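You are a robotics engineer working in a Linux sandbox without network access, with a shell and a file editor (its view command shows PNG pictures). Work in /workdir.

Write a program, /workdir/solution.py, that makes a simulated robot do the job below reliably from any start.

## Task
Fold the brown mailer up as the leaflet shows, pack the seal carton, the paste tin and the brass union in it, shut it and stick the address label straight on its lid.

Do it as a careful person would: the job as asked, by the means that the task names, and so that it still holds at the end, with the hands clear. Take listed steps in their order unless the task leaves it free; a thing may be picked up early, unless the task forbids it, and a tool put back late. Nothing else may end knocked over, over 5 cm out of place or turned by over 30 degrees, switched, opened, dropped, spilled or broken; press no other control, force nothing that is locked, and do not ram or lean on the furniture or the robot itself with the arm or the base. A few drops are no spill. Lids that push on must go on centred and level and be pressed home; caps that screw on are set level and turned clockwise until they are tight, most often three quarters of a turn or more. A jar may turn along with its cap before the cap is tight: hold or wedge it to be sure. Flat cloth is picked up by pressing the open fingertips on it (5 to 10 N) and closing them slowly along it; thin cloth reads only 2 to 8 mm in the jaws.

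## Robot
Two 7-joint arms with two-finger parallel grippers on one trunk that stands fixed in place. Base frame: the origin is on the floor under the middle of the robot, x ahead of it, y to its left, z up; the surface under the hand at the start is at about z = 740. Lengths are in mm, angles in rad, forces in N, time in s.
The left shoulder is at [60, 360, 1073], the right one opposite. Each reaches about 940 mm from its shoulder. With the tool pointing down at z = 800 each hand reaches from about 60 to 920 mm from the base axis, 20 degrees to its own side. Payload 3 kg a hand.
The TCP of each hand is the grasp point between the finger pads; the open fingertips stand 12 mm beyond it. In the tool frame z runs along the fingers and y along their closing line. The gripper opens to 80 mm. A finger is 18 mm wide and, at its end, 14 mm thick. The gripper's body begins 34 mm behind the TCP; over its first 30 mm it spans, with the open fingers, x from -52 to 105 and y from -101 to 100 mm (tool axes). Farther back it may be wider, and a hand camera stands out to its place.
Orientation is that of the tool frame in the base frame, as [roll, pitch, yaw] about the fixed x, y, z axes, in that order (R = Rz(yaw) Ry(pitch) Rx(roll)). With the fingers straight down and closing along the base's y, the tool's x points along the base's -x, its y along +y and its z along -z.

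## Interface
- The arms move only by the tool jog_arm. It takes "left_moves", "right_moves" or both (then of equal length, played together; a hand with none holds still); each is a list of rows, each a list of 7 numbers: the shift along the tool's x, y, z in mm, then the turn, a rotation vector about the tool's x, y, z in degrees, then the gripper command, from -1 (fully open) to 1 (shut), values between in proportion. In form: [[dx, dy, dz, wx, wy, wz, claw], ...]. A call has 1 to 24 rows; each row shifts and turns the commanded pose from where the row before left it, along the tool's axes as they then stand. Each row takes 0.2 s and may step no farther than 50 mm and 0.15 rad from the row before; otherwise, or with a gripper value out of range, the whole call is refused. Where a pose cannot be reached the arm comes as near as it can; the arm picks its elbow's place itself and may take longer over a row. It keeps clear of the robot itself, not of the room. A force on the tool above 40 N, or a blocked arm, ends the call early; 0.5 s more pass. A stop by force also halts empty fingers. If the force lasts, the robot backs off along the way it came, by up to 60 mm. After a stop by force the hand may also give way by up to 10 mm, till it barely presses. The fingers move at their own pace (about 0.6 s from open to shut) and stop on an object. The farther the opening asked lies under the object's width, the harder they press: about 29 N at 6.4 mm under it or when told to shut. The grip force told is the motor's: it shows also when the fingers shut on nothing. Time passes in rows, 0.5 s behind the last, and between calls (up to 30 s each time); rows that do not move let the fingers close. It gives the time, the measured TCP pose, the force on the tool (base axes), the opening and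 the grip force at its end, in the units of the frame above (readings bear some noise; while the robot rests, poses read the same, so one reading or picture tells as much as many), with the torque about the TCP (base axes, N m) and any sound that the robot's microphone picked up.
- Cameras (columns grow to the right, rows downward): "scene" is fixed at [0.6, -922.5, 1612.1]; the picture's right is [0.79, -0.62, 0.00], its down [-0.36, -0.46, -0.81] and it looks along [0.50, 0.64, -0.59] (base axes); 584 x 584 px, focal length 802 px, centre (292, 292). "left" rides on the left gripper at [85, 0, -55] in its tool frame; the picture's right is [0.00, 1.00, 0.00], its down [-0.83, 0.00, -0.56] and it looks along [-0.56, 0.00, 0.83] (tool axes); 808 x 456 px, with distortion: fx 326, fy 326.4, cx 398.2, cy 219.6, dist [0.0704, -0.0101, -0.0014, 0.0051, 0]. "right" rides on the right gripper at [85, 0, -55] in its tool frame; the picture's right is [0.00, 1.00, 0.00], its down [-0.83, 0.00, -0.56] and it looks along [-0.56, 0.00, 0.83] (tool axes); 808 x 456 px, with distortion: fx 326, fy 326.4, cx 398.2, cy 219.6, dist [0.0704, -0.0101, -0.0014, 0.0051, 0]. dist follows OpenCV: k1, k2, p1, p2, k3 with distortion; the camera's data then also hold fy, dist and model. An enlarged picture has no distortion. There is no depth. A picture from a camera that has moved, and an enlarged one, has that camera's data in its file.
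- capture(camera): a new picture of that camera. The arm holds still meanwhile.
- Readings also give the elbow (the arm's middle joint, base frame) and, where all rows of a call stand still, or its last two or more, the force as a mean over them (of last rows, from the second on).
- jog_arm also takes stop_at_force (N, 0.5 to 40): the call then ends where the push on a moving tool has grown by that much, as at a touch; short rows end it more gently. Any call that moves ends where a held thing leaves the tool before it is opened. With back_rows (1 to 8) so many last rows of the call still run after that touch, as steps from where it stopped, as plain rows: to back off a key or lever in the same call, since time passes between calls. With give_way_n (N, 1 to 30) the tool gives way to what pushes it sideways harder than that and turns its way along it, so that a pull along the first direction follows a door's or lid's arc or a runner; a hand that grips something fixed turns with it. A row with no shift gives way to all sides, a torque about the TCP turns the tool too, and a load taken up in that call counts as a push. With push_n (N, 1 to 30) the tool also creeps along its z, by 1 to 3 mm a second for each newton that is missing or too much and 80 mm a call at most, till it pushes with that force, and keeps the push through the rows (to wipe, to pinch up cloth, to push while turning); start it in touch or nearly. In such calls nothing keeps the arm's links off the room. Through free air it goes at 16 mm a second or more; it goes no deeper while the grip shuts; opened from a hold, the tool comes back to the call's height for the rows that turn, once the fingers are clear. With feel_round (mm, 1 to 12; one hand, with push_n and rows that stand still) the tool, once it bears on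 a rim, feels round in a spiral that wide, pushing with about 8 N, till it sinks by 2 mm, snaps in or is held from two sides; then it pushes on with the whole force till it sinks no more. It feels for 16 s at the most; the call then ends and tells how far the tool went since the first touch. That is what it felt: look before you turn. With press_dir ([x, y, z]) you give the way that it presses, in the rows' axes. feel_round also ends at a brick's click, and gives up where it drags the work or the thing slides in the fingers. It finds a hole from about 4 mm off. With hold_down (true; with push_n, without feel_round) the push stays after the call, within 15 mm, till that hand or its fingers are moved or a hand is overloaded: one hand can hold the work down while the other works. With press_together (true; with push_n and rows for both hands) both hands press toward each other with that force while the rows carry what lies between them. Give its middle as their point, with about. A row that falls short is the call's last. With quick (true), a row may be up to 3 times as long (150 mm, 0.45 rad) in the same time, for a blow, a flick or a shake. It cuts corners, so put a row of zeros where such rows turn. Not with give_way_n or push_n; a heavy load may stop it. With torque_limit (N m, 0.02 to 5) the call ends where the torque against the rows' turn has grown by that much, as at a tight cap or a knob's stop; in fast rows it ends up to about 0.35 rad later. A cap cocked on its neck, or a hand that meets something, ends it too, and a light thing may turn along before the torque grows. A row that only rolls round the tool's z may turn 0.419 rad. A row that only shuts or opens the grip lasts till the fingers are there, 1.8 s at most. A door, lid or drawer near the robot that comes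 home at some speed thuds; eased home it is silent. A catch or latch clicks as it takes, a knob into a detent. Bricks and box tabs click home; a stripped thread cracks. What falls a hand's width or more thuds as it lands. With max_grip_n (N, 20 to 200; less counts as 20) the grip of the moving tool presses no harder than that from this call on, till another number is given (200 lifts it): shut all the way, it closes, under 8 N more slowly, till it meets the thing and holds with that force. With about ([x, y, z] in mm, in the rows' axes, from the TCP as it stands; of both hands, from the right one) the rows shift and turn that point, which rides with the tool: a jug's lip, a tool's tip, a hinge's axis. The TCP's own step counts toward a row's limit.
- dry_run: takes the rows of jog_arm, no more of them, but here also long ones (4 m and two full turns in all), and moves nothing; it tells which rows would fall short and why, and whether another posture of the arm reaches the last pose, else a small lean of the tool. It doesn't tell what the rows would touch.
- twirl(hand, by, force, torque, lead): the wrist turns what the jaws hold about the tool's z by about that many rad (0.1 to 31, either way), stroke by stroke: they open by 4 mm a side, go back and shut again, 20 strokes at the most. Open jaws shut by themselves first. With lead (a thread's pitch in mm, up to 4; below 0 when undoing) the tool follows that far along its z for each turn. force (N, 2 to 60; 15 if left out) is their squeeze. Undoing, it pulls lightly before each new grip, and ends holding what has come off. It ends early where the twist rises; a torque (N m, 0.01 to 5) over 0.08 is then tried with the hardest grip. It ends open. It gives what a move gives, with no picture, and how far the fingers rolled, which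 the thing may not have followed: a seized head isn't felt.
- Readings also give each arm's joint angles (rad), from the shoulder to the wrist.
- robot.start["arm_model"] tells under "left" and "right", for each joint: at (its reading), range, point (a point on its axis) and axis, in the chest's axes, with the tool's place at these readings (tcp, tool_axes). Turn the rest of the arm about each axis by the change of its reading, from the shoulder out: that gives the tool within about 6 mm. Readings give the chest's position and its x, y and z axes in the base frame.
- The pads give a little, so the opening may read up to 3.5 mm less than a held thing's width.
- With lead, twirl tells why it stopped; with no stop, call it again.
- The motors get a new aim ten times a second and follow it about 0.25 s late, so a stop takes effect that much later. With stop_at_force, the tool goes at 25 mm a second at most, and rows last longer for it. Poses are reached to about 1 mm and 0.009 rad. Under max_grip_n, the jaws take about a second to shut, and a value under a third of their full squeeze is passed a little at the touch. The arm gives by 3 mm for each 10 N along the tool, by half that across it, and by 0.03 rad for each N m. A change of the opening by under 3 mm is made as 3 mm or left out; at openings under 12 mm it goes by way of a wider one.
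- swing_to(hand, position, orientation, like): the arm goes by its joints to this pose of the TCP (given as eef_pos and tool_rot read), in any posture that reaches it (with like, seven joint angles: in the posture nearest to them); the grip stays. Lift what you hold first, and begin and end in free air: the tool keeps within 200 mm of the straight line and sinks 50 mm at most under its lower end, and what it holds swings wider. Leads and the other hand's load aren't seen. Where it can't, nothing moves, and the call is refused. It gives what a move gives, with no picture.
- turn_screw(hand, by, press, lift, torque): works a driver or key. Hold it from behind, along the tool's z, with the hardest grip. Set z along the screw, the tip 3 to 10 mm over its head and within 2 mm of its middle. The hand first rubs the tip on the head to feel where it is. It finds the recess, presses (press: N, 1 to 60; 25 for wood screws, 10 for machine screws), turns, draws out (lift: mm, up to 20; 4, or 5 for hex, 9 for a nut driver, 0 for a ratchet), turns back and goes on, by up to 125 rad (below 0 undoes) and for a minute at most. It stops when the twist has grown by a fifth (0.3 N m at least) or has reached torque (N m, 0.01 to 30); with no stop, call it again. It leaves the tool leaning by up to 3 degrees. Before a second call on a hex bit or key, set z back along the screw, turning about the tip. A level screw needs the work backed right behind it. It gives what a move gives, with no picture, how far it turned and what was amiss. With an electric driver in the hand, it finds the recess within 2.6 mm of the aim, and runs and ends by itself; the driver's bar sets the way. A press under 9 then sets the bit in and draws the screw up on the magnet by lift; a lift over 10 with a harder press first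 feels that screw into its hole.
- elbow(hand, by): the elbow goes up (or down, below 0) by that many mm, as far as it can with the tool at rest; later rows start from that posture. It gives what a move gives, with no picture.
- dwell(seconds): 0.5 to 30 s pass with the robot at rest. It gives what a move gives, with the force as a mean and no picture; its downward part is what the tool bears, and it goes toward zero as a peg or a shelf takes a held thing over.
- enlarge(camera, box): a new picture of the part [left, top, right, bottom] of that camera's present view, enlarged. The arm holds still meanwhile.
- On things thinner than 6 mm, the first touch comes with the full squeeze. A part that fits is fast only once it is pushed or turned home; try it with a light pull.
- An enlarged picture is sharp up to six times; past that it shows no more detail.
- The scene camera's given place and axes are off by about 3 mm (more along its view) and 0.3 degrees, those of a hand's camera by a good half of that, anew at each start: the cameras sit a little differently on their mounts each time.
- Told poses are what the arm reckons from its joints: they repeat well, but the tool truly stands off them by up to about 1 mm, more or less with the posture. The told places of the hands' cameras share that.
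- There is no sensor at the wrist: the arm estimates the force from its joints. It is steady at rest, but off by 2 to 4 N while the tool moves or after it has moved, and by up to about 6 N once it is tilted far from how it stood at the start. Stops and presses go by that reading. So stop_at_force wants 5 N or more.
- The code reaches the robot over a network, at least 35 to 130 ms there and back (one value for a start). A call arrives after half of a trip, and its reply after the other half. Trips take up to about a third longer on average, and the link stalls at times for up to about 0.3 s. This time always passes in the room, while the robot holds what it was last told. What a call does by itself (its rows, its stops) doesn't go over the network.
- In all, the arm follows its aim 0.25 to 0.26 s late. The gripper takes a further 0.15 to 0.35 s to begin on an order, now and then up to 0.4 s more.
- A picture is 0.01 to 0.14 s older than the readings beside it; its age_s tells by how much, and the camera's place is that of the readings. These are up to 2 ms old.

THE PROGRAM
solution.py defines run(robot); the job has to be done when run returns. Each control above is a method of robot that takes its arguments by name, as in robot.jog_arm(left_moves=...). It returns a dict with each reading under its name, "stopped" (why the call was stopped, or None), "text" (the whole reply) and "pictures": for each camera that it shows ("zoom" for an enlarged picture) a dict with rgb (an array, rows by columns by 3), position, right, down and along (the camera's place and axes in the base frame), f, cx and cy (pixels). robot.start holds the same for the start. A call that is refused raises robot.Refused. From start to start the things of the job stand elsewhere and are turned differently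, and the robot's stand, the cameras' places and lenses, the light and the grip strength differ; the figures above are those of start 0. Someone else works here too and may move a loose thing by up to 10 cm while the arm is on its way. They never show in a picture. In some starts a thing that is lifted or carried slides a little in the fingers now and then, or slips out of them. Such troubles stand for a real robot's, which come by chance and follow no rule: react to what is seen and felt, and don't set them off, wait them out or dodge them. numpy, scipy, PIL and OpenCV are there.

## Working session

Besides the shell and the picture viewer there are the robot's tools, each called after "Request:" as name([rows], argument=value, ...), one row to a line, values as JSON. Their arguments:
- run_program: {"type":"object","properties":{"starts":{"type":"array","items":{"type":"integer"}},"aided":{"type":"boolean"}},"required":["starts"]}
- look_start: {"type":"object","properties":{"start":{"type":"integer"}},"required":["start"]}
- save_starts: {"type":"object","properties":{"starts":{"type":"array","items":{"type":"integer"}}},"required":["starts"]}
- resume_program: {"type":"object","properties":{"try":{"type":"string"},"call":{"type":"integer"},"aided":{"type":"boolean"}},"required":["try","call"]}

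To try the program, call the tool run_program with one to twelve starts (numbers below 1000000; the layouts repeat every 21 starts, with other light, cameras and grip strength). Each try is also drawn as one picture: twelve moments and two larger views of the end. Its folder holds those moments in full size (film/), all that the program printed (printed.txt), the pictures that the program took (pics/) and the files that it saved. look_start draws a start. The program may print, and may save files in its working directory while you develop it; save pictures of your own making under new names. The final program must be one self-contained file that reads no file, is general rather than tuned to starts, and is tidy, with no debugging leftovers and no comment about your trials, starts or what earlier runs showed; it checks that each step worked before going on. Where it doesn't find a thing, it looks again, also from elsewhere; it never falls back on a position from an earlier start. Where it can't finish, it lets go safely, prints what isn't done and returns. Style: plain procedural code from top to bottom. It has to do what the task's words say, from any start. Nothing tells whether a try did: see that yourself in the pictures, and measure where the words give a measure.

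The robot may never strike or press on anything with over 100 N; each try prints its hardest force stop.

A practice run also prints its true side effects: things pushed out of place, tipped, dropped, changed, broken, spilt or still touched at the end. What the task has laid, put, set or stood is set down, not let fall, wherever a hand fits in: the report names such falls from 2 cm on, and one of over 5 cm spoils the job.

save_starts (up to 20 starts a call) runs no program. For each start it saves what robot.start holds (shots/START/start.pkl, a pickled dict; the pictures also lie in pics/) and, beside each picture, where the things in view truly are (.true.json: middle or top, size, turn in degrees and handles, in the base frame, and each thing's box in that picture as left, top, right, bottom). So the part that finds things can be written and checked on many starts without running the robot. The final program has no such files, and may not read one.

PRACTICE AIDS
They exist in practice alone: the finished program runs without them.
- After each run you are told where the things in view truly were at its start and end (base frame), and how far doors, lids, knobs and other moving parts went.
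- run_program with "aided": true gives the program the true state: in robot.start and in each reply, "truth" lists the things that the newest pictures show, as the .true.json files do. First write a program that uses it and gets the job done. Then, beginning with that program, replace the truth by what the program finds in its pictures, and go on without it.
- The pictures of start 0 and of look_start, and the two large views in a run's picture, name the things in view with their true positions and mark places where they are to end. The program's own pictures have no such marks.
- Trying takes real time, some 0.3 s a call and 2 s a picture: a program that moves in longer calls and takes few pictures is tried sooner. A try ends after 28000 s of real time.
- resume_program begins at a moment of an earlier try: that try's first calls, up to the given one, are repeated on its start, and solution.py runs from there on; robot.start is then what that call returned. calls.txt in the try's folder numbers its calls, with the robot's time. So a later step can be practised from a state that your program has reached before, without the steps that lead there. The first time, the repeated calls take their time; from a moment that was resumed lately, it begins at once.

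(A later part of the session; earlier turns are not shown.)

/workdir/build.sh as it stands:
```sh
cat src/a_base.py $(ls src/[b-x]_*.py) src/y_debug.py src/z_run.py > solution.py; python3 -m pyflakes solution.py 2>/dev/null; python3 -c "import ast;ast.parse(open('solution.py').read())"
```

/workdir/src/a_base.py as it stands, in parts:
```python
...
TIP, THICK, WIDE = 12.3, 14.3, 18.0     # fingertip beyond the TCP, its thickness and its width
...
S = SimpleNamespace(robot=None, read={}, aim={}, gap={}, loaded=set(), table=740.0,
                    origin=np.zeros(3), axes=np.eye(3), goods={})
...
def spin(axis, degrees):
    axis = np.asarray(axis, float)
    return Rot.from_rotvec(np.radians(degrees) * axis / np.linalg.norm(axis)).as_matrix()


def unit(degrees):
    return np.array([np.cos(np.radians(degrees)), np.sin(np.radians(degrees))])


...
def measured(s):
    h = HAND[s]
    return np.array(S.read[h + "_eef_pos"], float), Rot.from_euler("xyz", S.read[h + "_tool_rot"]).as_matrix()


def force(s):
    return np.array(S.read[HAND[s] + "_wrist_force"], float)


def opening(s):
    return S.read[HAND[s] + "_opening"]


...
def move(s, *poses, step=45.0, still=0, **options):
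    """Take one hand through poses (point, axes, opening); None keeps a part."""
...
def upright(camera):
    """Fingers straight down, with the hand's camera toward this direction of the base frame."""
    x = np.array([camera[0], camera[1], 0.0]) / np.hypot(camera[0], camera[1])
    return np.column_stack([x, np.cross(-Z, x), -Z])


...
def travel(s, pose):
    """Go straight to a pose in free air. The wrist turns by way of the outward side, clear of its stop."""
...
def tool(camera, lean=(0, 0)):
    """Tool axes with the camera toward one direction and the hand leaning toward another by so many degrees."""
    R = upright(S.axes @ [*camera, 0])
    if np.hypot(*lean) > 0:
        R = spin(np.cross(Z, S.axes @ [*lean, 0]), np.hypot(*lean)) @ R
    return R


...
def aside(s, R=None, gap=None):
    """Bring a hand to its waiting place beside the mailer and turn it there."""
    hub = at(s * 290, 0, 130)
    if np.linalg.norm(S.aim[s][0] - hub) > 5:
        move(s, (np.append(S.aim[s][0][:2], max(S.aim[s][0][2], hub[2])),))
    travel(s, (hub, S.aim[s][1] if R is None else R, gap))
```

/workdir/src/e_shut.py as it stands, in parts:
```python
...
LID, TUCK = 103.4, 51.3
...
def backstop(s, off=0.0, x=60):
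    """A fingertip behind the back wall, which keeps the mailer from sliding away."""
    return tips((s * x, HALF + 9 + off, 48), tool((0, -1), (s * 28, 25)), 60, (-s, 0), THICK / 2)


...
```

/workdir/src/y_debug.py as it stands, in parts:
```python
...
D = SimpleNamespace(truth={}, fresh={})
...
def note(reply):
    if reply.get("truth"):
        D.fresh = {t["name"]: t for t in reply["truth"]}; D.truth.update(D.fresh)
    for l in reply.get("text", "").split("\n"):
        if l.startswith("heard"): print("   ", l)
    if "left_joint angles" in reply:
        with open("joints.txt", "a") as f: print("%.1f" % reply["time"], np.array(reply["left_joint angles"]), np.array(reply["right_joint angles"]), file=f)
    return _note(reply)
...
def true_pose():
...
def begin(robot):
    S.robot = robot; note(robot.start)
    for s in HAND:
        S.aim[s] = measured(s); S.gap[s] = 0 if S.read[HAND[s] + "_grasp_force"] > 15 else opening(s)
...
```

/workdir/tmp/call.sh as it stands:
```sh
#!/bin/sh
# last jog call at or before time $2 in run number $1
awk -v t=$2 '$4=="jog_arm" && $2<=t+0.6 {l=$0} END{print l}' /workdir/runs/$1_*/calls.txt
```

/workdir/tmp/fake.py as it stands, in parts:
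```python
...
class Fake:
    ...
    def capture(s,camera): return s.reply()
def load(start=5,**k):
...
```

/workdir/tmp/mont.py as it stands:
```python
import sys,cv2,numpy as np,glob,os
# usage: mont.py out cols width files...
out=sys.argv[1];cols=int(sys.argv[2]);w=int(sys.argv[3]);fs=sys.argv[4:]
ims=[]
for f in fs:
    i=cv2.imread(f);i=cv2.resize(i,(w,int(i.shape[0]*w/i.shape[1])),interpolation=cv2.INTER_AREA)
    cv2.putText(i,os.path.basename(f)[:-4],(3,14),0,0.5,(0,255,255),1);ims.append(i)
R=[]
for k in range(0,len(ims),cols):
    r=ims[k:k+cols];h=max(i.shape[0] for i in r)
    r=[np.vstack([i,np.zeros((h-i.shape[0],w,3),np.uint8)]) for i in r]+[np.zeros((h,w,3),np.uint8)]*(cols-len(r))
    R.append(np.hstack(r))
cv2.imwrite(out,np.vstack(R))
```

Request:
resume_program(try="047_start5", call=501, aided=true)

```text
start 5: the program ran to its end; ended at 743 s after 53 calls; force stops 0; side effects: spk seals was dropped, not set down; seal carton was let fall 10 cm into its place; picture: runs/048_start5/film.png
truly, at the start (base frame, mm): brown mailer middle [568.0, 37.0, 741.0], turned -88.0 degrees; seal carton middle [861.0, 227.0, 748.0], turned 61.0 degrees; brown mailer inside top [572.0, 37.0, 743.0], turned -88.0 degrees; paste tin middle [662.0, 410.0, 748.0], turned -124.0 degrees; brass union middle [528.0, 280.0, 748.0], turned 19.0 degrees; address label middle [795.0, -230.0, 815.0], turned -116.0 degrees; brown mailer right inner wall middle [574.0, -150.0, 741.0], turned to 0.0 degrees (shut 90.0, open 0.0); brown mailer right wall top middle [573.0, -118.0, 741.0], turned to 0.0 degrees (shut 90.0, open 0.0); brown mailer right back ear middle [653.0, -74.0, 741.0], turned to 0.0 degrees (shut 90.0, open 0.0); brown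 mailer right outer wall middle [572.0, -86.0, 741.0], turned to -0.0 degrees (shut 90.0, open 0.0); brown mailer left inner wall middle [561.0, 223.0, 741.0], turned to 0.0 degrees (shut 90.0, open 0.0); brown mailer left wall top middle [563.0, 192.0, 741.0], turned to 0.0 degrees (shut 90.0, open 0.0); brown mailer right lid wing middle [735.0, -61.0, 741.0], turned to 0.0 degrees (shut 90.0, open 0.0); brown mailer left front ear middle [483.0, 147.0, 741.0], turned to -0.0 degrees (shut 90.0, open 0.0); label feeder middle [836.0, -250.0, 777.0], turned -116.0 degrees; brown mailer left outer wall middle [564.0, 159.0, 741.0], turned to -0.0 degrees (shut 90.0, open 0.0)
truly, at the end (base frame, mm): brown mailer middle [559.0, 153.0, 741.0], turned -92.0 degrees; address label middle [795.0, -230.0, 815.0], turned -116.0 degrees; brown mailer lid middle [559.0, 153.0, 797.0], turned to 91.5 degrees (shut 90.0, open 0.0); brown mailer front wall middle [505.0, 155.0, 770.0], turned to 89.4 degrees (shut 90.0, open 0.0); brown mailer tuck flap middle [508.0, 155.0, 769.0], turned to 88.0 degrees (shut 90.0, open 0.0); brown mailer right wall top middle [555.0, 63.0, 800.0], turned to 87.3 degrees (shut 90.0, open 0.0); brown mailer left wall top middle [562.0, 243.0, 800.0], turned to 86.8 degrees (shut 90.0, open 0.0); brown mailer right lid wing middle [557.0, 74.0, 776.0], turned to 98.2 degrees (shut 90.0, open 0.0); brown mailer left lid wing middle [563.0, 233.0, 776.0], turned to 94.8 degrees (shut 90.0, open 0.0); brown mailer left front ear middle [532.0, 244.0, 769.0], turned to 89.5 degrees (shut 90.0, open 0.0); brown mailer right inner wall middle [555.0, 67.0, 771.0], turned to 92.0 degrees (shut 90.0, open 0.0); brown mailer left inner wall middle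 [562.0, 239.0, 771.0], turned to 92.4 degrees (shut 90.0, open 0.0); brown mailer right outer wall middle [555.0, 59.0, 771.0], turned to 89.5 degrees (shut 90.0, open 0.0); brown mailer left outer wall middle [563.0, 246.0, 771.0], turned to 89.5 degrees (shut 90.0, open 0.0); brown mailer back wall middle [612.0, 151.0, 771.0], turned to 91.1 degrees (shut 90.0, open 0.0)
truly, parts that move: brown mailer right inner wall turns from 90 (shut) to 0 (open) degrees: 0 at the start, 0 to 92 on the way, 92 at the end; brown mailer right wall top turns from 90 (shut) to 0 (open) degrees: 0 at the start, 0 to 87.3 on the way, 87.3 at the end; brown mailer right back ear turns from 90 (shut) to 0 (open) degrees: 0 at the start, 0 to 89.5 on the way, 89.5 at the end; brown mailer right outer wall turns from 90 (shut) to 0 (open) degrees: -0 at the start, -0 to 89.5 on the way, 89.5 at the end; brown mailer left inner wall turns from 90 (shut) to 0 (open) degrees: 0 at the start, 0 to 92.6 on the way, 92.4 at the end; brown mailer left wall top turns from 90 (shut) to 0 (open) degrees: 0 at the start, 0 to 87.7 on the way, 86.8 at the end; brown mailer right lid wing turns from 90 (shut) to 0 (open) degrees: 0 at the start, 0 to 98.3 on the way, 98.2 at the end; brown mailer left front ear turns from 90 (shut) to 0 (open) degrees: -0 at the start, -0 to 89.5 on the way, 89.5 at the end
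pose [560.6 151.9] -92.1
36             t=702 b=91 f=90 Lwing=95 lid=33 Rwing=98 tuck flap=70 | d [-1. -1.  1.] -92.0 0 L [ 1.  1. -0.] R [1. 1. 4.] o 60 30 q3 -0.4 0.6
43 75          t=704 b=91 f=90 Lwing=95 lid=40 Rwing=98 tuck flap=78 | d [-1. -1.  1.] -93.0 0 L [1. 1. 0.] R [ 4. -0.  2.] o 60 30 q3 -0.4 0.4
48 90          t=706 b=91 f=90 Lwing=95 lid=45 Rwing=98 tuck flap=91 | d [-0. -1.  1.] -93.0 0 L [1. 3. 0.] R [ 3. -3.  4.] o 60 29 q3 -0.4 0.1
51 103         t=708 b=91 f=90 Lwing=95 lid=48 Rwing=98 tuck flap=101 | d [-0. -1.  1.] -93.0 0 L [1. 3. 0.] R [ 2. -1.  5.] o 60 29 q3 -0.4 -0.1
54 112         t=709 b=91 f=90 Lwing=95 lid=50 Rwing=98 tuck flap=110 | d [-0. -1.  1.] -93.0 0 L [1. 3. 0.] R [ 1. -3.  5.] o 60 29 q3 -0.4 -0.2
62 113         t=711 b=91 f=90 Lwing=95 lid=59 Rwing=98 tuck flap=114 | d [-0. -1.  1.] -93.0 0 L [ 1.  3. -0.] R [ 2. -5.  5.] o 60 29 q3 -0.4 -0.3
69 110         t=712 b=91 f=90 Lwing=95 lid=66 Rwing=98 tuck flap=110 | d [-0. -1.  1.] -93.0 0 L [ 1.  3. -0.] R [-1. -3.  4.] o 60 29 q3 -0.4 -0.3
75 105         t=714 b=91 f=90 Lwing=95 lid=72 Rwing=98 tuck flap=108 | d [-0. -1.  1.] -93.0 0 L [1. 3. 0.] R [ 1. -2.  2.] o 60 29 q3 -0.4 -0.3
free           t=719 b=91 f=90 Lwing=95 lid=72 Rwing=98 tuck flap=103 | d [ 0. -2.  1.] -92.0 0 L [ 0. -1.  0.] R [0. 2. 1.] o 60 30 q3 -0.4 -0.3
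above          t=722 b=91 f=90 Lwing=95 lid=72 Rwing=98 tuck flap=103 | d [ 0. -2.  1.] -92.0 0 L [ 2.  0. -0.] R [ 2. -0. -1.] o 60 30 q3 -0.4 0.2
lid low        t=724 b=91 f=90 Lwing=95 lid=85 Rwing=98 tuck flap=94 | d [ 0. -2.  1.] -92.0 0 L [1. 0. 0.] R [ 2.  1. -0.] o 60 30 q3 -0.4 0.2
lid pressed    t=737 b=91 f=89 Lwing=95 lid=92 Rwing=98 tuck flap=88 | d [-1. -2.  1.] -92.0 0 L [0. 1. 0.] R [ 7. -2. 11.] o 60 30 q3 -0.4 0.2
lid rest       t=743 f=89 Lwing=95 lid=92 Rwing=98 tuck flap=88 | d [-1. -2.  1.] -92.0 0 L [-0. -0.  0.] R [ 1.  1. -1.] o 60 30 q3 -0.5 0.2
pose [558.8 153. ] -92.4
```

```bash
cd /workdir
cp -r src src_048; tail -5 runs/048_start5/calls.txt; ls runs/048_start5/film; python3 - <<'E'
import json,glob
for s in (5,0):
    for f in sorted(glob.glob(f'shots/{s}/pics/*.true.json')):
        d=json.load(open(f))
        for t in (d if isinstance(d,list) else d.get('things',d)):
            if 'label' in t['name']: print(s,f[-22:],t)
E
```

```text
550 742.8 s capture
551 742.9 s capture
552 743.1 s capture
553 743.2 s capture
554 743.3 s capture
00_657s.png
01_657s.png
02_692s.png
03_692s.png
04_692s.png
05_692s.png
06_737s.png
07_737s.png
08_743s.png
09_743s.png
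10_743s.png
11_743s.png
5 ics/000_left.true.json {'name': 'address label', 'centre': [795.0, -230.0, 815.0], 'size': [54.0, 74.0, 0.0], 'yaw': -116.0, 'tilt': 0, 'foot_top_z': [815.0, 816.0], 'box': [-41, 367, 7, 407]}
5 ics/000_left.true.json {'name': 'label feeder', 'centre': [836.0, -250.0, 777.0], 'size': [120.0, 118.0, 75.0], 'yaw': -116.0, 'tilt': 0, 'foot_top_z': [740.0, 815.0], 'box': [-42, 320, 85, 433]}
5 cs/000_right.true.json {'name': 'address label', 'centre': [795.0, -230.0, 815.0], 'size': [54.0, 74.0, 0.0], 'yaw': -116.0, 'tilt': 0, 'foot_top_z': [815.0, 816.0], 'box': [316, 250, 393, 315]}
5 cs/000_right.true.json {'name': 'label feeder', 'centre': [836.0, -250.0, 777.0], 'size': [120.0, 118.0, 75.0], 'yaw': -116.0, 'tilt': 0, 'foot_top_z': [740.0, 815.0], 'box': [270, 220, 407, 355]}
5 cs/000_scene.true.json {'name': 'address label', 'centre': [795.0, -230.0, 815.0], 'size': [54.0, 74.0, 0.0], 'yaw': -116.0, 'tilt': 0, 'foot_top_z': [815.0, 816.0], 'box': [322, 237, 345, 254]}
5 cs/000_scene.true.json {'name': 'label feeder', 'centre': [836.0, -250.0, 777.0], 'size': [120.0, 118.0, 75.0], 'yaw': -116.0, 'tilt': 0, 'foot_top_z': [740.0, 815.0], 'box': [299, 224, 349, 264]}
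0 ics/000_left.true.json {'name': 'address label', 'centre': [790.0, -362.0, 815.0], 'size': [54.0, 74.0, 0.0], 'yaw': -81.0, 'tilt': 0, 'foot_top_z': [815.0, 816.0]}
0 ics/000_left.true.json {'name': 'label feeder', 'centre': [835.0, -355.0, 777.0], 'size': [120.0, 118.0, 75.0], 'yaw': -81.0, 'tilt': 0, 'foot_top_z': [740.0, 815.0], 'box': [-38, 248, 4, 314]}
0 cs/000_right.true.json {'name': 'address label', 'centre': [790.0, -362.0, 815.0], 'size': [54.0, 74.0, 0.0], 'yaw': -81.0, 'tilt': 0, 'foot_top_z': [815.0, 816.0], 'box': [206, 287, 288, 339]}
0 cs/000_right.true.json {'name': 'label feeder', 'centre': [835.0, -355.0, 777.0], 'size': [120.0, 118.0, 75.0], 'yaw': -81.0, 'tilt': 0, 'foot_top_z': [740.0, 815.0], 'box': [192, 258, 343, 377]}
0 cs/000_scene.true.json {'name': 'address label', 'centre': [790.0, -362.0, 815.0], 'size': [54.0, 74.0, 0.0], 'yaw': -81.0, 'tilt': 0, 'foot_top_z': [815.0, 816.0], 'box': [440, 339, 496, 378]}
0 cs/000_scene.true.json {'name': 'label feeder', 'centre': [835.0, -355.0, 777.0], 'size': [120.0, 118.0, 75.0], 'yaw': -81.0, 'tilt': 0, 'foot_top_z': [740.0, 815.0], 'box': [430, 313, 536, 413]}
```

View /workdir/runs/048_start5/film.png

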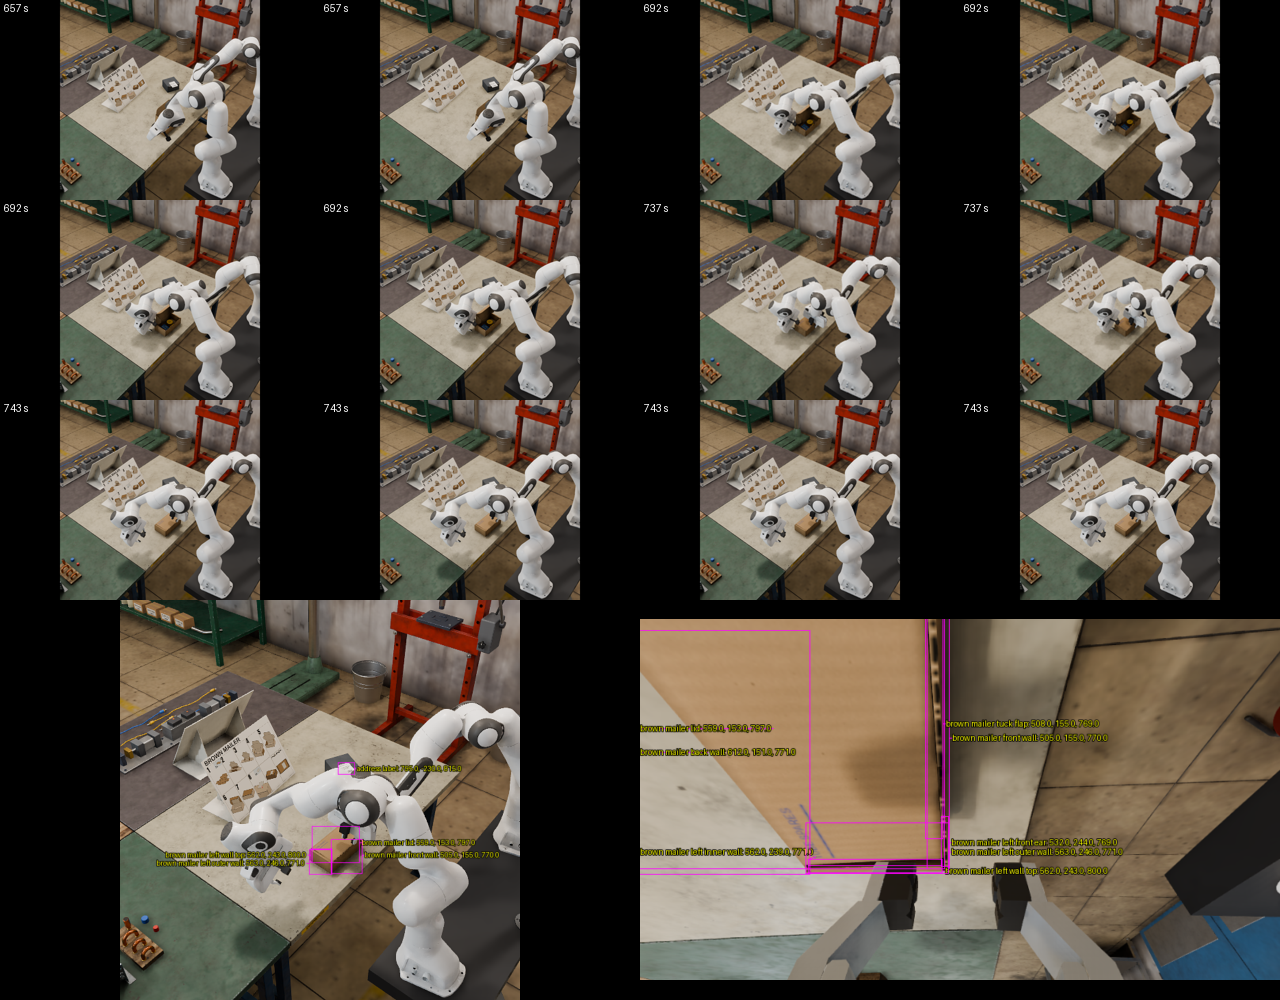

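```bash
cd /workdir && tmp/call.sh 048 743; cat > src/z_run.py <<'E'
def run(robot):
    begin(robot); true_pose()
    f = D.truth["address label"]; print(f, D.truth["label feeder"])
    c = np.array(f["centre"]); a = np.append(unit(f["yaw"] + 90), 0); b = np.cross(a, Z)
    aside(1)
    travel(1, (c + [-60, 0, 130], upright(-a), 78)); robot.capture(camera="right")
    travel(1, (c + b * 150 - a * 20 + [0, 0, 20], spin(a, 0) @ upright(b), 78)); robot.capture(camera="right")
    robot.enlarge(camera="right", box=[250, 0, 560, 200])
    travel(1, (c - a * 110 + [0, 0, 20], upright(-a), 78)); robot.capture(camera="right")
    robot.enlarge(camera="right", box=[250, 0, 560, 200])
E
sh build.sh
```

```text
549 742.7 s jog_arm
```

Request:
resume_program(try="048_start5", call=549, aided=true)

```text
start 5: the program crashed; ended at 743 s after 3 calls; force stops 0; side effects: spk seals was dropped, not set down; seal carton was let fall 10 cm into its place; picture: runs/049_start5/film.png
truly, at the start (base frame, mm): brown mailer middle [568.0, 37.0, 741.0], turned -88.0 degrees; seal carton middle [861.0, 227.0, 748.0], turned 61.0 degrees; brown mailer inside top [572.0, 37.0, 743.0], turned -88.0 degrees; paste tin middle [662.0, 410.0, 748.0], turned -124.0 degrees; brass union middle [528.0, 280.0, 748.0], turned 19.0 degrees; address label middle [795.0, -230.0, 815.0], turned -116.0 degrees; brown mailer right inner wall middle [574.0, -150.0, 741.0], turned to 0.0 degrees (shut 90.0, open 0.0); brown mailer right wall top middle [573.0, -118.0, 741.0], turned to 0.0 degrees (shut 90.0, open 0.0); brown mailer right back ear middle [653.0, -74.0, 741.0], turned to 0.0 degrees (shut 90.0, open 0.0); brown mailer right outer wall middle [572.0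, -86.0, 741.0], turned to -0.0 degrees (shut 90.0, open 0.0); brown mailer left inner wall middle [561.0, 223.0, 741.0], turned to 0.0 degrees (shut 90.0, open 0.0); brown mailer left wall top middle [563.0, 192.0, 741.0], turned to 0.0 degrees (shut 90.0, open 0.0); brown mailer right lid wing middle [735.0, -61.0, 741.0], turned to 0.0 degrees (shut 90.0, open 0.0); brown mailer left front ear middle [483.0, 147.0, 741.0], turned to -0.0 degrees (shut 90.0, open 0.0); label feeder middle [836.0, -250.0, 777.0], turned -116.0 degrees; brown mailer left outer wall middle [564.0, 159.0, 741.0], turned to -0.0 degrees (shut 90.0, open 0.0)
truly, at the end (base frame, mm): brown mailer middle [559.0, 153.0, 741.0], turned -92.0 degrees; address label middle [795.0, -230.0, 815.0], turned -116.0 degrees; brown mailer lid middle [559.0, 153.0, 797.0], turned to 91.5 degrees (shut 90.0, open 0.0); brown mailer front wall middle [505.0, 155.0, 770.0], turned to 89.4 degrees (shut 90.0, open 0.0); brown mailer tuck flap middle [508.0, 155.0, 769.0], turned to 88.0 degrees (shut 90.0, open 0.0); brown mailer right wall top middle [555.0, 63.0, 800.0], turned to 87.3 degrees (shut 90.0, open 0.0); brown mailer left wall top middle [562.0, 243.0, 800.0], turned to 86.8 degrees (shut 90.0, open 0.0); brown mailer right front ear middle [525.0, 64.0, 769.0], turned to 89.5 degrees (shut 90.0, open 0.0); brown mailer left lid wing middle [563.0, 233.0, 776.0], turned to 94.8 degrees (shut 90.0, open 0.0); brown mailer left front ear middle [532.0, 244.0, 769.0], turned to 89.5 degrees (shut 90.0, open 0.0); brown mailer right inner wall middle [555.0, 67.0, 771.0], turned to 92.0 degrees (shut 90.0, open 0.0); brown mailer left inner wall middle [562.0, 239.0, 771.0], turned to 92.4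 degrees (shut 90.0, open 0.0); brown mailer right outer wall middle [555.0, 59.0, 771.0], turned to 89.5 degrees (shut 90.0, open 0.0); brown mailer left outer wall middle [563.0, 246.0, 771.0], turned to 89.5 degrees (shut 90.0, open 0.0); brown mailer back wall middle [612.0, 151.0, 771.0], turned to 91.1 degrees (shut 90.0, open 0.0)
truly, parts that move: brown mailer right inner wall turns from 90 (shut) to 0 (open) degrees: 0 at the start, 0 to 92 on the way, 92 at the end; brown mailer right wall top turns from 90 (shut) to 0 (open) degrees: 0 at the start, 0 to 87.3 on the way, 87.3 at the end; brown mailer right back ear turns from 90 (shut) to 0 (open) degrees: 0 at the start, 0 to 0 on the way, 0 at the end; brown mailer right outer wall turns from 90 (shut) to 0 (open) degrees: -0 at the start, -0 to 89.5 on the way, 89.5 at the end; brown mailer left inner wall turns from 90 (shut) to 0 (open) degrees: 0 at the start, 0 to 92.4 on the way, 92.4 at the end; brown mailer left wall top turns from 90 (shut) to 0 (open) degrees: 0 at the start, 0 to 86.9 on the way, 86.8 at the end; brown mailer right lid wing turns from 90 (shut) to 0 (open) degrees: 0 at the start, 0 to 98.3 on the way, 98.2 at the end; brown mailer left front ear turns from 90 (shut) to 0 (open) degrees: -0 at the start, -0 to 89.5 on the way, 89.5 at the end
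pose [558.8 153. ] -92.4
Traceback (most recent call last):
  File "solution.py", line 661, in run
    f = D.truth["address label"]; print(f, D.truth["label feeder"])
                                           ~~~~~~~^^^^^^^^^^^^^^^^
KeyError: 'label feeder'
```

```bash
cd /workdir && python3 tmp/mont.py tmp/a.png 2 800 $(ls runs/049_start5/pics/*.png | tail -5)
```

```text
(no output)
```

View /workdir/tmp/a.png

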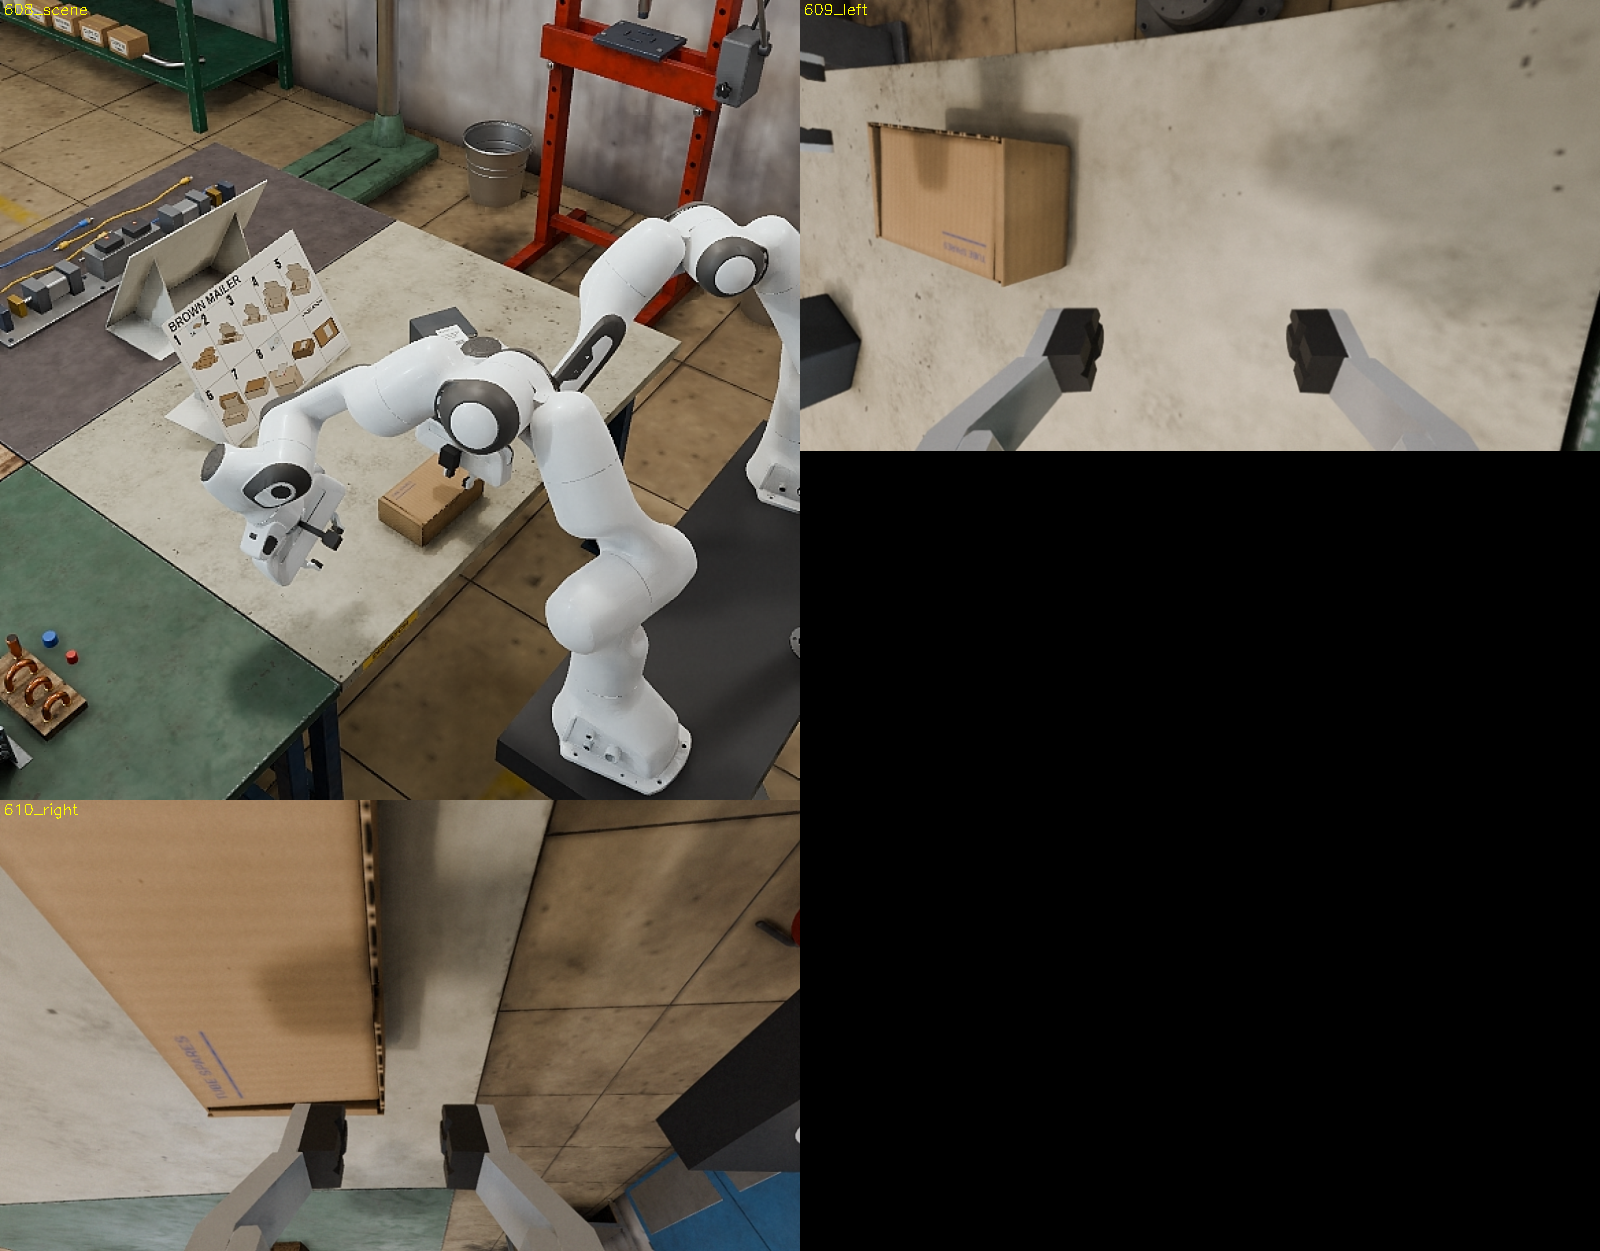

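```bash
cd /workdir && sed -i 's/print(f, D.truth\["label feeder"\])/print(f)/' src/z_run.py && cat >> src/z_run.py <<'E'
    travel(1, (c - a * 110 + [0, 0, 100], upright(-a), 78))
    travel(1, (np.array([700, 50, 900.]), spin([0, 1, 0], -40) @ upright([1, 0.01]), 78)); robot.capture(camera="right")
E
sed -i '$d' src/z_run.py; sh build.sh
```

```text
(no output)
```

Request:
resume_program(try="048_start5", call=549, aided=true)

```text
start 5: the program ran to its end; ended at 758 s after 14 calls; force stops 0; side effects: spk seals was dropped, not set down; seal carton was let fall 10 cm into its place; picture: runs/050_start5/film.png
truly, at the start (base frame, mm): brown mailer middle [568.0, 37.0, 741.0], turned -88.0 degrees; seal carton middle [861.0, 227.0, 748.0], turned 61.0 degrees; brown mailer inside top [572.0, 37.0, 743.0], turned -88.0 degrees; paste tin middle [662.0, 410.0, 748.0], turned -124.0 degrees; brass union middle [528.0, 280.0, 748.0], turned 19.0 degrees; address label middle [795.0, -230.0, 815.0], turned -116.0 degrees; brown mailer right inner wall middle [574.0, -150.0, 741.0], turned to 0.0 degrees (shut 90.0, open 0.0); brown mailer right wall top middle [573.0, -118.0, 741.0], turned to 0.0 degrees (shut 90.0, open 0.0); brown mailer right back ear middle [653.0, -74.0, 741.0], turned to 0.0 degrees (shut 90.0, open 0.0); brown mailer right outer wall middle [572.0, -86.0, 741.0], turned to -0.0 degrees (shut 90.0, open 0.0); brown mailer left inner wall middle [561.0, 223.0, 741.0], turned to 0.0 degrees (shut 90.0, open 0.0); brown mailer left wall top middle [563.0, 192.0, 741.0], turned to 0.0 degrees (shut 90.0, open 0.0); brown mailer right lid wing middle [735.0, -61.0, 741.0], turned to 0.0 degrees (shut 90.0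, open 0.0); brown mailer left front ear middle [483.0, 147.0, 741.0], turned to -0.0 degrees (shut 90.0, open 0.0); label feeder middle [836.0, -250.0, 777.0], turned -116.0 degrees; brown mailer left outer wall middle [564.0, 159.0, 741.0], turned to -0.0 degrees (shut 90.0, open 0.0)
truly, at the end (base frame, mm): brown mailer middle [559.0, 153.0, 741.0], turned -92.0 degrees; address label middle [795.0, -230.0, 815.0], turned -116.0 degrees; label feeder middle [836.0, -250.0, 777.0], turned -116.0 degrees; brown mailer left wall top middle [562.0, 243.0, 800.0], turned to 86.8 degrees (shut 90.0, open 0.0); brown mailer left outer wall middle [563.0, 246.0, 771.0], turned to 89.5 degrees (shut 90.0, open 0.0); brown mailer left lid wing middle [563.0, 233.0, 776.0], turned to 94.8 degrees (shut 90.0, open 0.0); brown mailer lid middle [559.0, 153.0, 797.0], turned to 91.5 degrees (shut 90.0, open 0.0); brown mailer right wall top middle [555.0, 63.0, 800.0], turned to 87.3 degrees (shut 90.0, open 0.0); brown mailer back wall middle [612.0, 151.0, 771.0], turned to 91.1 degrees (shut 90.0, open 0.0); brown mailer tuck flap middle [508.0, 155.0, 769.0], turned to 88.0 degrees (shut 90.0, open 0.0); brown mailer front wall middle [505.0, 155.0, 770.0], turned to 89.4 degrees (shut 90.0, open 0.0); brown mailer right outer wall middle [555.0, 59.0, 771.0], turned to 89.5 degrees (shut 90.0, open 0.0); brown mailer right inner wall middle [555.0, 67.0, 771.0], turned to 92.0 degrees (shut 90.0, open 0.0); brown mailer right front ear middle [525.0, 64.0, 769.0], turned to 89.5 degrees (shut 90.0, open 0.0)
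truly, parts that move: brown mailer right inner wall turns from 90 (shut) to 0 (open) degrees: 0 at the start, 0 to 92 on the way, 92 at the end; brown mailer right wall top turns from 90 (shut) to 0 (open) degrees: 0 at the start, 0 to 87.3 on the way, 87.3 at the end; brown mailer right back ear turns from 90 (shut) to 0 (open) degrees: 0 at the start, 0 to 0 on the way, 0 at the end; brown mailer right outer wall turns from 90 (shut) to 0 (open) degrees: -0 at the start, -0 to 89.5 on the way, 89.5 at the end; brown mailer left inner wall turns from 90 (shut) to 0 (open) degrees: 0 at the start, 0 to 92.4 on the way, 92.4 at the end; brown mailer left wall top turns from 90 (shut) to 0 (open) degrees: 0 at the start, 0 to 86.8 on the way, 86.8 at the end; brown mailer right lid wing turns from 90 (shut) to 0 (open) degrees: 0 at the start, 0 to 0 on the way, 0 at the end; brown mailer left front ear turns from 90 (shut) to 0 (open) degrees: -0 at the start, -0 to 89.5 on the way, 89.5 at the end
pose [558.8 153. ] -92.4
{'name': 'address label', 'centre': [795.0, -230.0, 815.0], 'size': [54.0, 74.0, 0.0], 'yaw': -116.0, 'tilt': 0, 'foot_top_z': [815.0, 816.0]}
```

```bash
cd /workdir && python3 tmp/mont.py tmp/a.png 2 600 $(ls runs/050_start5/pics/*.png | tail -5)
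```

```text
(no output)
```

View /workdir/tmp/a.png

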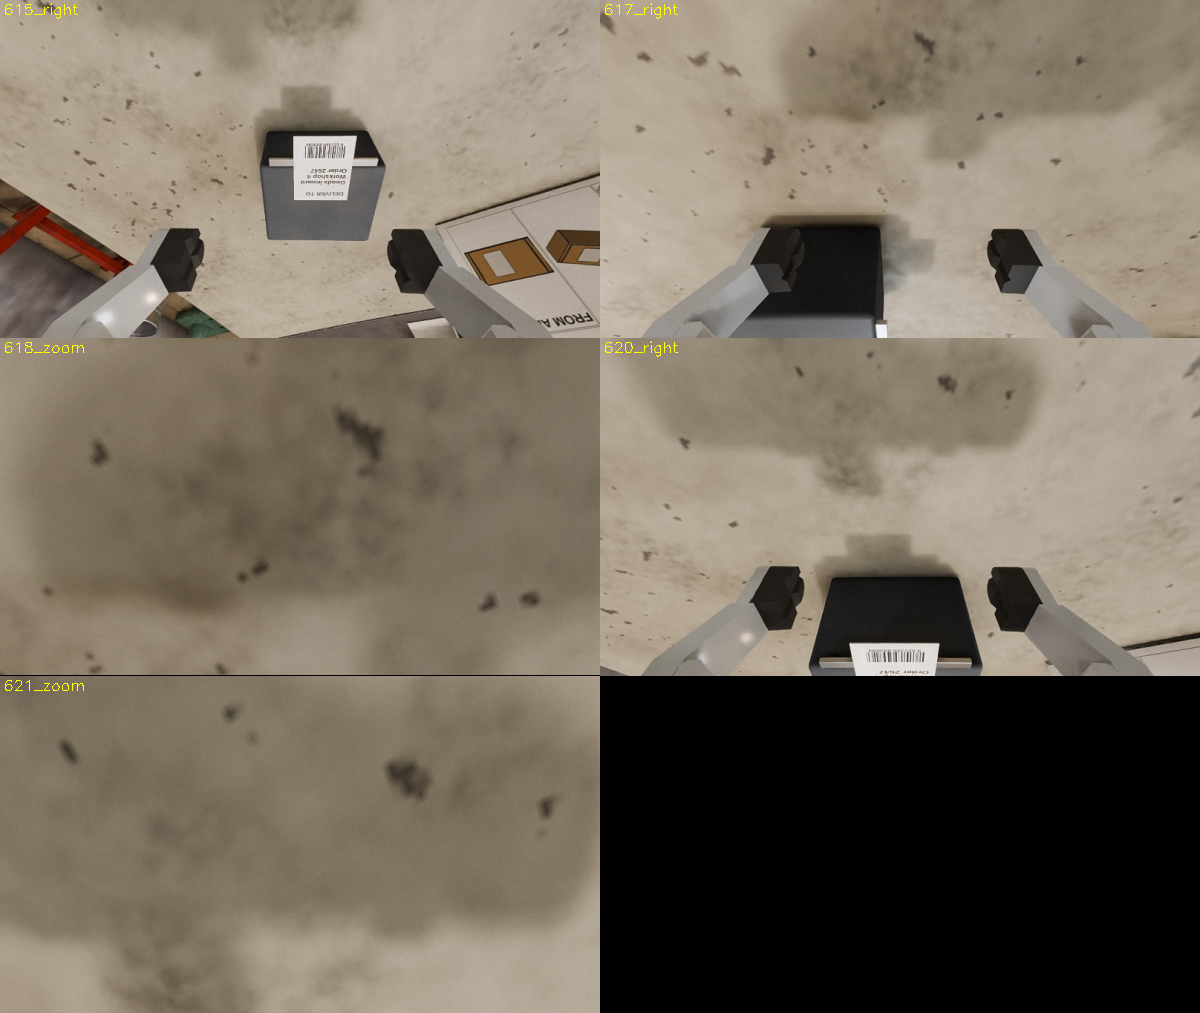

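```bash
cd /workdir && cat > src/f_label.py <<'E'


# ---------------------------------------------------------------- the label

LABEL = (54.0, 74.0)
BITE, SLANT = 14.0, 38.0                # how much of the label the jaws take, and how far they point down


def label_hold(point, along, gap, slant=SLANT):
    """The right hand's pose with its fingertips at a point, pointing along a heading and closing from above."""
    ahead = np.append(unit(along), 0)
    R = spin(np.cross(ahead, Z), 90 - slant) @ upright(unit(along - 90))
    return point - TIP * R[:, 2], R, gap


def peel_label(centre, along):
    ahead = np.append(unit(along), 0)
    bite = centre - (LABEL[1] / 2 - BITE) * ahead
    travel(1, label_hold(bite - 50 * ahead + 70 * Z, along, 26))
    move(1, label_hold(bite - 35 * ahead, along, 26))
    move(1, label_hold(bite, along, 26), step=10)
    show("fork")
    move(1, (None, None, 0), still=5)
    show("grip")
    for k in (1, 2, 3, 4):
        move(1, label_hold(bite + k * 12 * Z + k * k * 0.8 * ahead, along, 0), step=3)
        show("peel")
    move(1, (S.aim[1][0] + 40 * Z,), step=8)
    show("free")
E
cat >> src/y_debug.py <<'E'
def show(tag, box=None):
    note(S.robot.capture(camera="left")); note(S.robot.capture(camera="right"))
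    t = D.truth["address label"]; p, R = measured(1)
    print(tag, "t=%.0f" % S.read["time"], t["centre"], t["size"], t["yaw"], t["tilt"], t["foot_top_z"], "tip", p + TIP * R[:, 2], "F", force(1), "o %.1f" % opening(1), np.array(S.read["right_joint angles"]))
E
cat > src/z_run.py <<'E'
def run(robot):
    begin(robot); true_pose()
    f = D.truth["address label"]; c = np.array(f["centre"])
    aside(1); aside(-1, tool((-1, 0)), 78)
    travel(-1, (np.array([700, -20, 880.]), spin([1, 0, 0], -25) @ upright([0.3, 1]), 78))
    peel_label(c, f["yaw"] + 90)
E
sh build.sh
```

```text
(no output)
```

Request:
resume_program(try="048_start5", call=549, aided=true)

```text
start 5: the program ran to its end; ended at 771 s after 30 calls; force stops 0; side effects: spk label is still touched; spk seals was dropped, not set down; seal carton was let fall 10 cm into its place; picture: runs/051_start5/film.png
truly, at the start (base frame, mm): brown mailer middle [568.0, 37.0, 741.0], turned -88.0 degrees; seal carton middle [861.0, 227.0, 748.0], turned 61.0 degrees; brown mailer inside top [572.0, 37.0, 743.0], turned -88.0 degrees; paste tin middle [662.0, 410.0, 748.0], turned -124.0 degrees; brass union middle [528.0, 280.0, 748.0], turned 19.0 degrees; address label middle [795.0, -230.0, 815.0], turned -116.0 degrees; brown mailer right inner wall middle [574.0, -150.0, 741.0], turned to 0.0 degrees (shut 90.0, open 0.0); brown mailer right wall top middle [573.0, -118.0, 741.0], turned to 0.0 degrees (shut 90.0, open 0.0); brown mailer right back ear middle [653.0, -74.0, 741.0], turned to 0.0 degrees (shut 90.0, open 0.0); brown mailer right outer wall middle [572.0, -86.0, 741.0], turned to -0.0 degrees (shut 90.0, open 0.0); brown mailer left inner wall middle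 [561.0, 223.0, 741.0], turned to 0.0 degrees (shut 90.0, open 0.0); brown mailer left wall top middle [563.0, 192.0, 741.0], turned to 0.0 degrees (shut 90.0, open 0.0); brown mailer right lid wing middle [735.0, -61.0, 741.0], turned to 0.0 degrees (shut 90.0, open 0.0); brown mailer left front ear middle [483.0, 147.0, 741.0], turned to -0.0 degrees (shut 90.0, open 0.0); label feeder middle [836.0, -250.0, 777.0], turned -116.0 degrees; brown mailer left outer wall middle [564.0, 159.0, 741.0], turned to -0.0 degrees (shut 90.0, open 0.0)
truly, at the end (base frame, mm): address label middle [801.0, -234.0, 889.0], turned -116.0 degrees; label feeder middle [836.0, -250.0, 777.0], turned -116.0 degrees; brown mailer right back ear middle [585.0, 62.0, 769.0], turned to 89.5 degrees (shut 90.0, open 0.0); brown mailer right wall top middle [555.0, 63.0, 800.0], turned to 87.3 degrees (shut 90.0, open 0.0); brown mailer right outer wall middle [555.0, 59.0, 771.0], turned to 89.5 degrees (shut 90.0, open 0.0); brown mailer right inner wall middle [555.0, 67.0, 771.0], turned to 92.0 degrees (shut 90.0, open 0.0); brown mailer back wall middle [612.0, 151.0, 771.0], turned to 91.1 degrees (shut 90.0, open 0.0); brown mailer lid middle [559.0, 153.0, 797.0], turned to 91.5 degrees (shut 90.0, open 0.0); brown mailer front wall middle [505.0, 155.0, 770.0], turned to 89.4 degrees (shut 90.0, open 0.0); brown mailer left wall top middle [562.0, 243.0, 800.0], turned to 86.8 degrees (shut 90.0, open 0.0); brown mailer left outer wall middle [563.0, 246.0, 771.0], turned to 89.5 degrees (shut 90.0, open 0.0); leaflet middle [1090.0, 86.0, 873.0], turned -85.0 degrees
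truly, parts that move: brown mailer right inner wall turns from 90 (shut) to 0 (open) degrees: 0 at the start, 0 to 92 on the way, 92 at the end; brown mailer right wall top turns from 90 (shut) to 0 (open) degrees: 0 at the start, 0 to 87.3 on the way, 87.3 at the end; brown mailer right back ear turns from 90 (shut) to 0 (open) degrees: 0 at the start, 0 to 89.5 on the way, 89.5 at the end; brown mailer right outer wall turns from 90 (shut) to 0 (open) degrees: -0 at the start, -0 to 89.5 on the way, 89.5 at the end; brown mailer left inner wall turns from 90 (shut) to 0 (open) degrees: 0 at the start, 0 to 92.4 on the way, 92.4 at the end; brown mailer left wall top turns from 90 (shut) to 0 (open) degrees: 0 at the start, 0 to 86.8 on the way, 86.8 at the end; brown mailer right lid wing turns from 90 (shut) to 0 (open) degrees: 0 at the start, 0 to 0 on the way, 0 at the end; brown mailer left front ear turns from 90 (shut) to 0 (open) degrees: -0 at the start, -0 to 89.5 on the way, 89.5 at the end
pose [558.8 153. ] -92.4
fork t=759 [795.0, -230.0, 815.0] [54.0, 74.0, 0.0] -116.0 0 [815.0, 816.0] tip [ 775.7 -218.   815.8] F [0.  4.  1.4] o 25.8 [ 1.1  1.1 -1.   1.8 -0.6 -0.1  0.2]
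grip t=762 [776.0, -221.0, 839.0] [54.0, 74.0, 0.0] -116.0 86 [815.0, 864.0] tip [ 776.4 -218.4  820.4] F [1.5 2.7 7.9] o 0.5 [ 1.1  1.1 -1.   1.8 -0.6 -0.1  0.2]
peel t=764 [796.0, -231.0, 826.0] [54.0, 74.0, 0.0] -116.0 15 [815.0, 838.0] tip [ 776.7 -218.5  828.6] F [-0.9  2.   0.7] o 0.5 [ 1.1  1.1 -1.   1.9 -0.6 -0.1  0.1]
peel t=765 [797.0, -231.0, 832.0] [54.0, 74.0, 0.0] -116.0 27 [815.0, 850.0] tip [ 779.3 -219.8  840.7] F [1.1 2.6 2.2] o 0.5 [ 1.   1.1 -1.   1.9 -0.6 -0.   0.1]
peel t=767 [797.0, -231.0, 838.0] [54.0, 74.0, 0.0] -116.0 39 [815.0, 861.0] tip [ 782.8 -221.2  852.2] F [2.1 4.3 0.8] o 0.5 [ 1.   1.  -1.   1.9 -0.6 -0.   0.1]
peel t=769 [801.0, -234.0, 849.0] [54.0, 74.0, 0.0] -116.0 41 [825.0, 873.0] tip [ 787.3 -223.8  864.1] F [ 0.6  3.  -0.7] o 0.5 [ 1.   1.  -1.   1.8 -0.6 -0.   0.1]
free t=771 [801.0, -234.0, 889.0] [54.0, 74.0, 0.0] -116.0 42 [865.0, 913.0] tip [ 787.7 -224.   904. ] F [1.7 2.1 1. ] o 0.5 [ 1.   0.9 -1.   1.9 -0.6  0.   0. ]
```

```bash
cd /workdir && python3 tmp/mont.py tmp/a.png 4 400 $(ls runs/051_start5/pics/*.png | tail -14)
```

```text
(no output)
```

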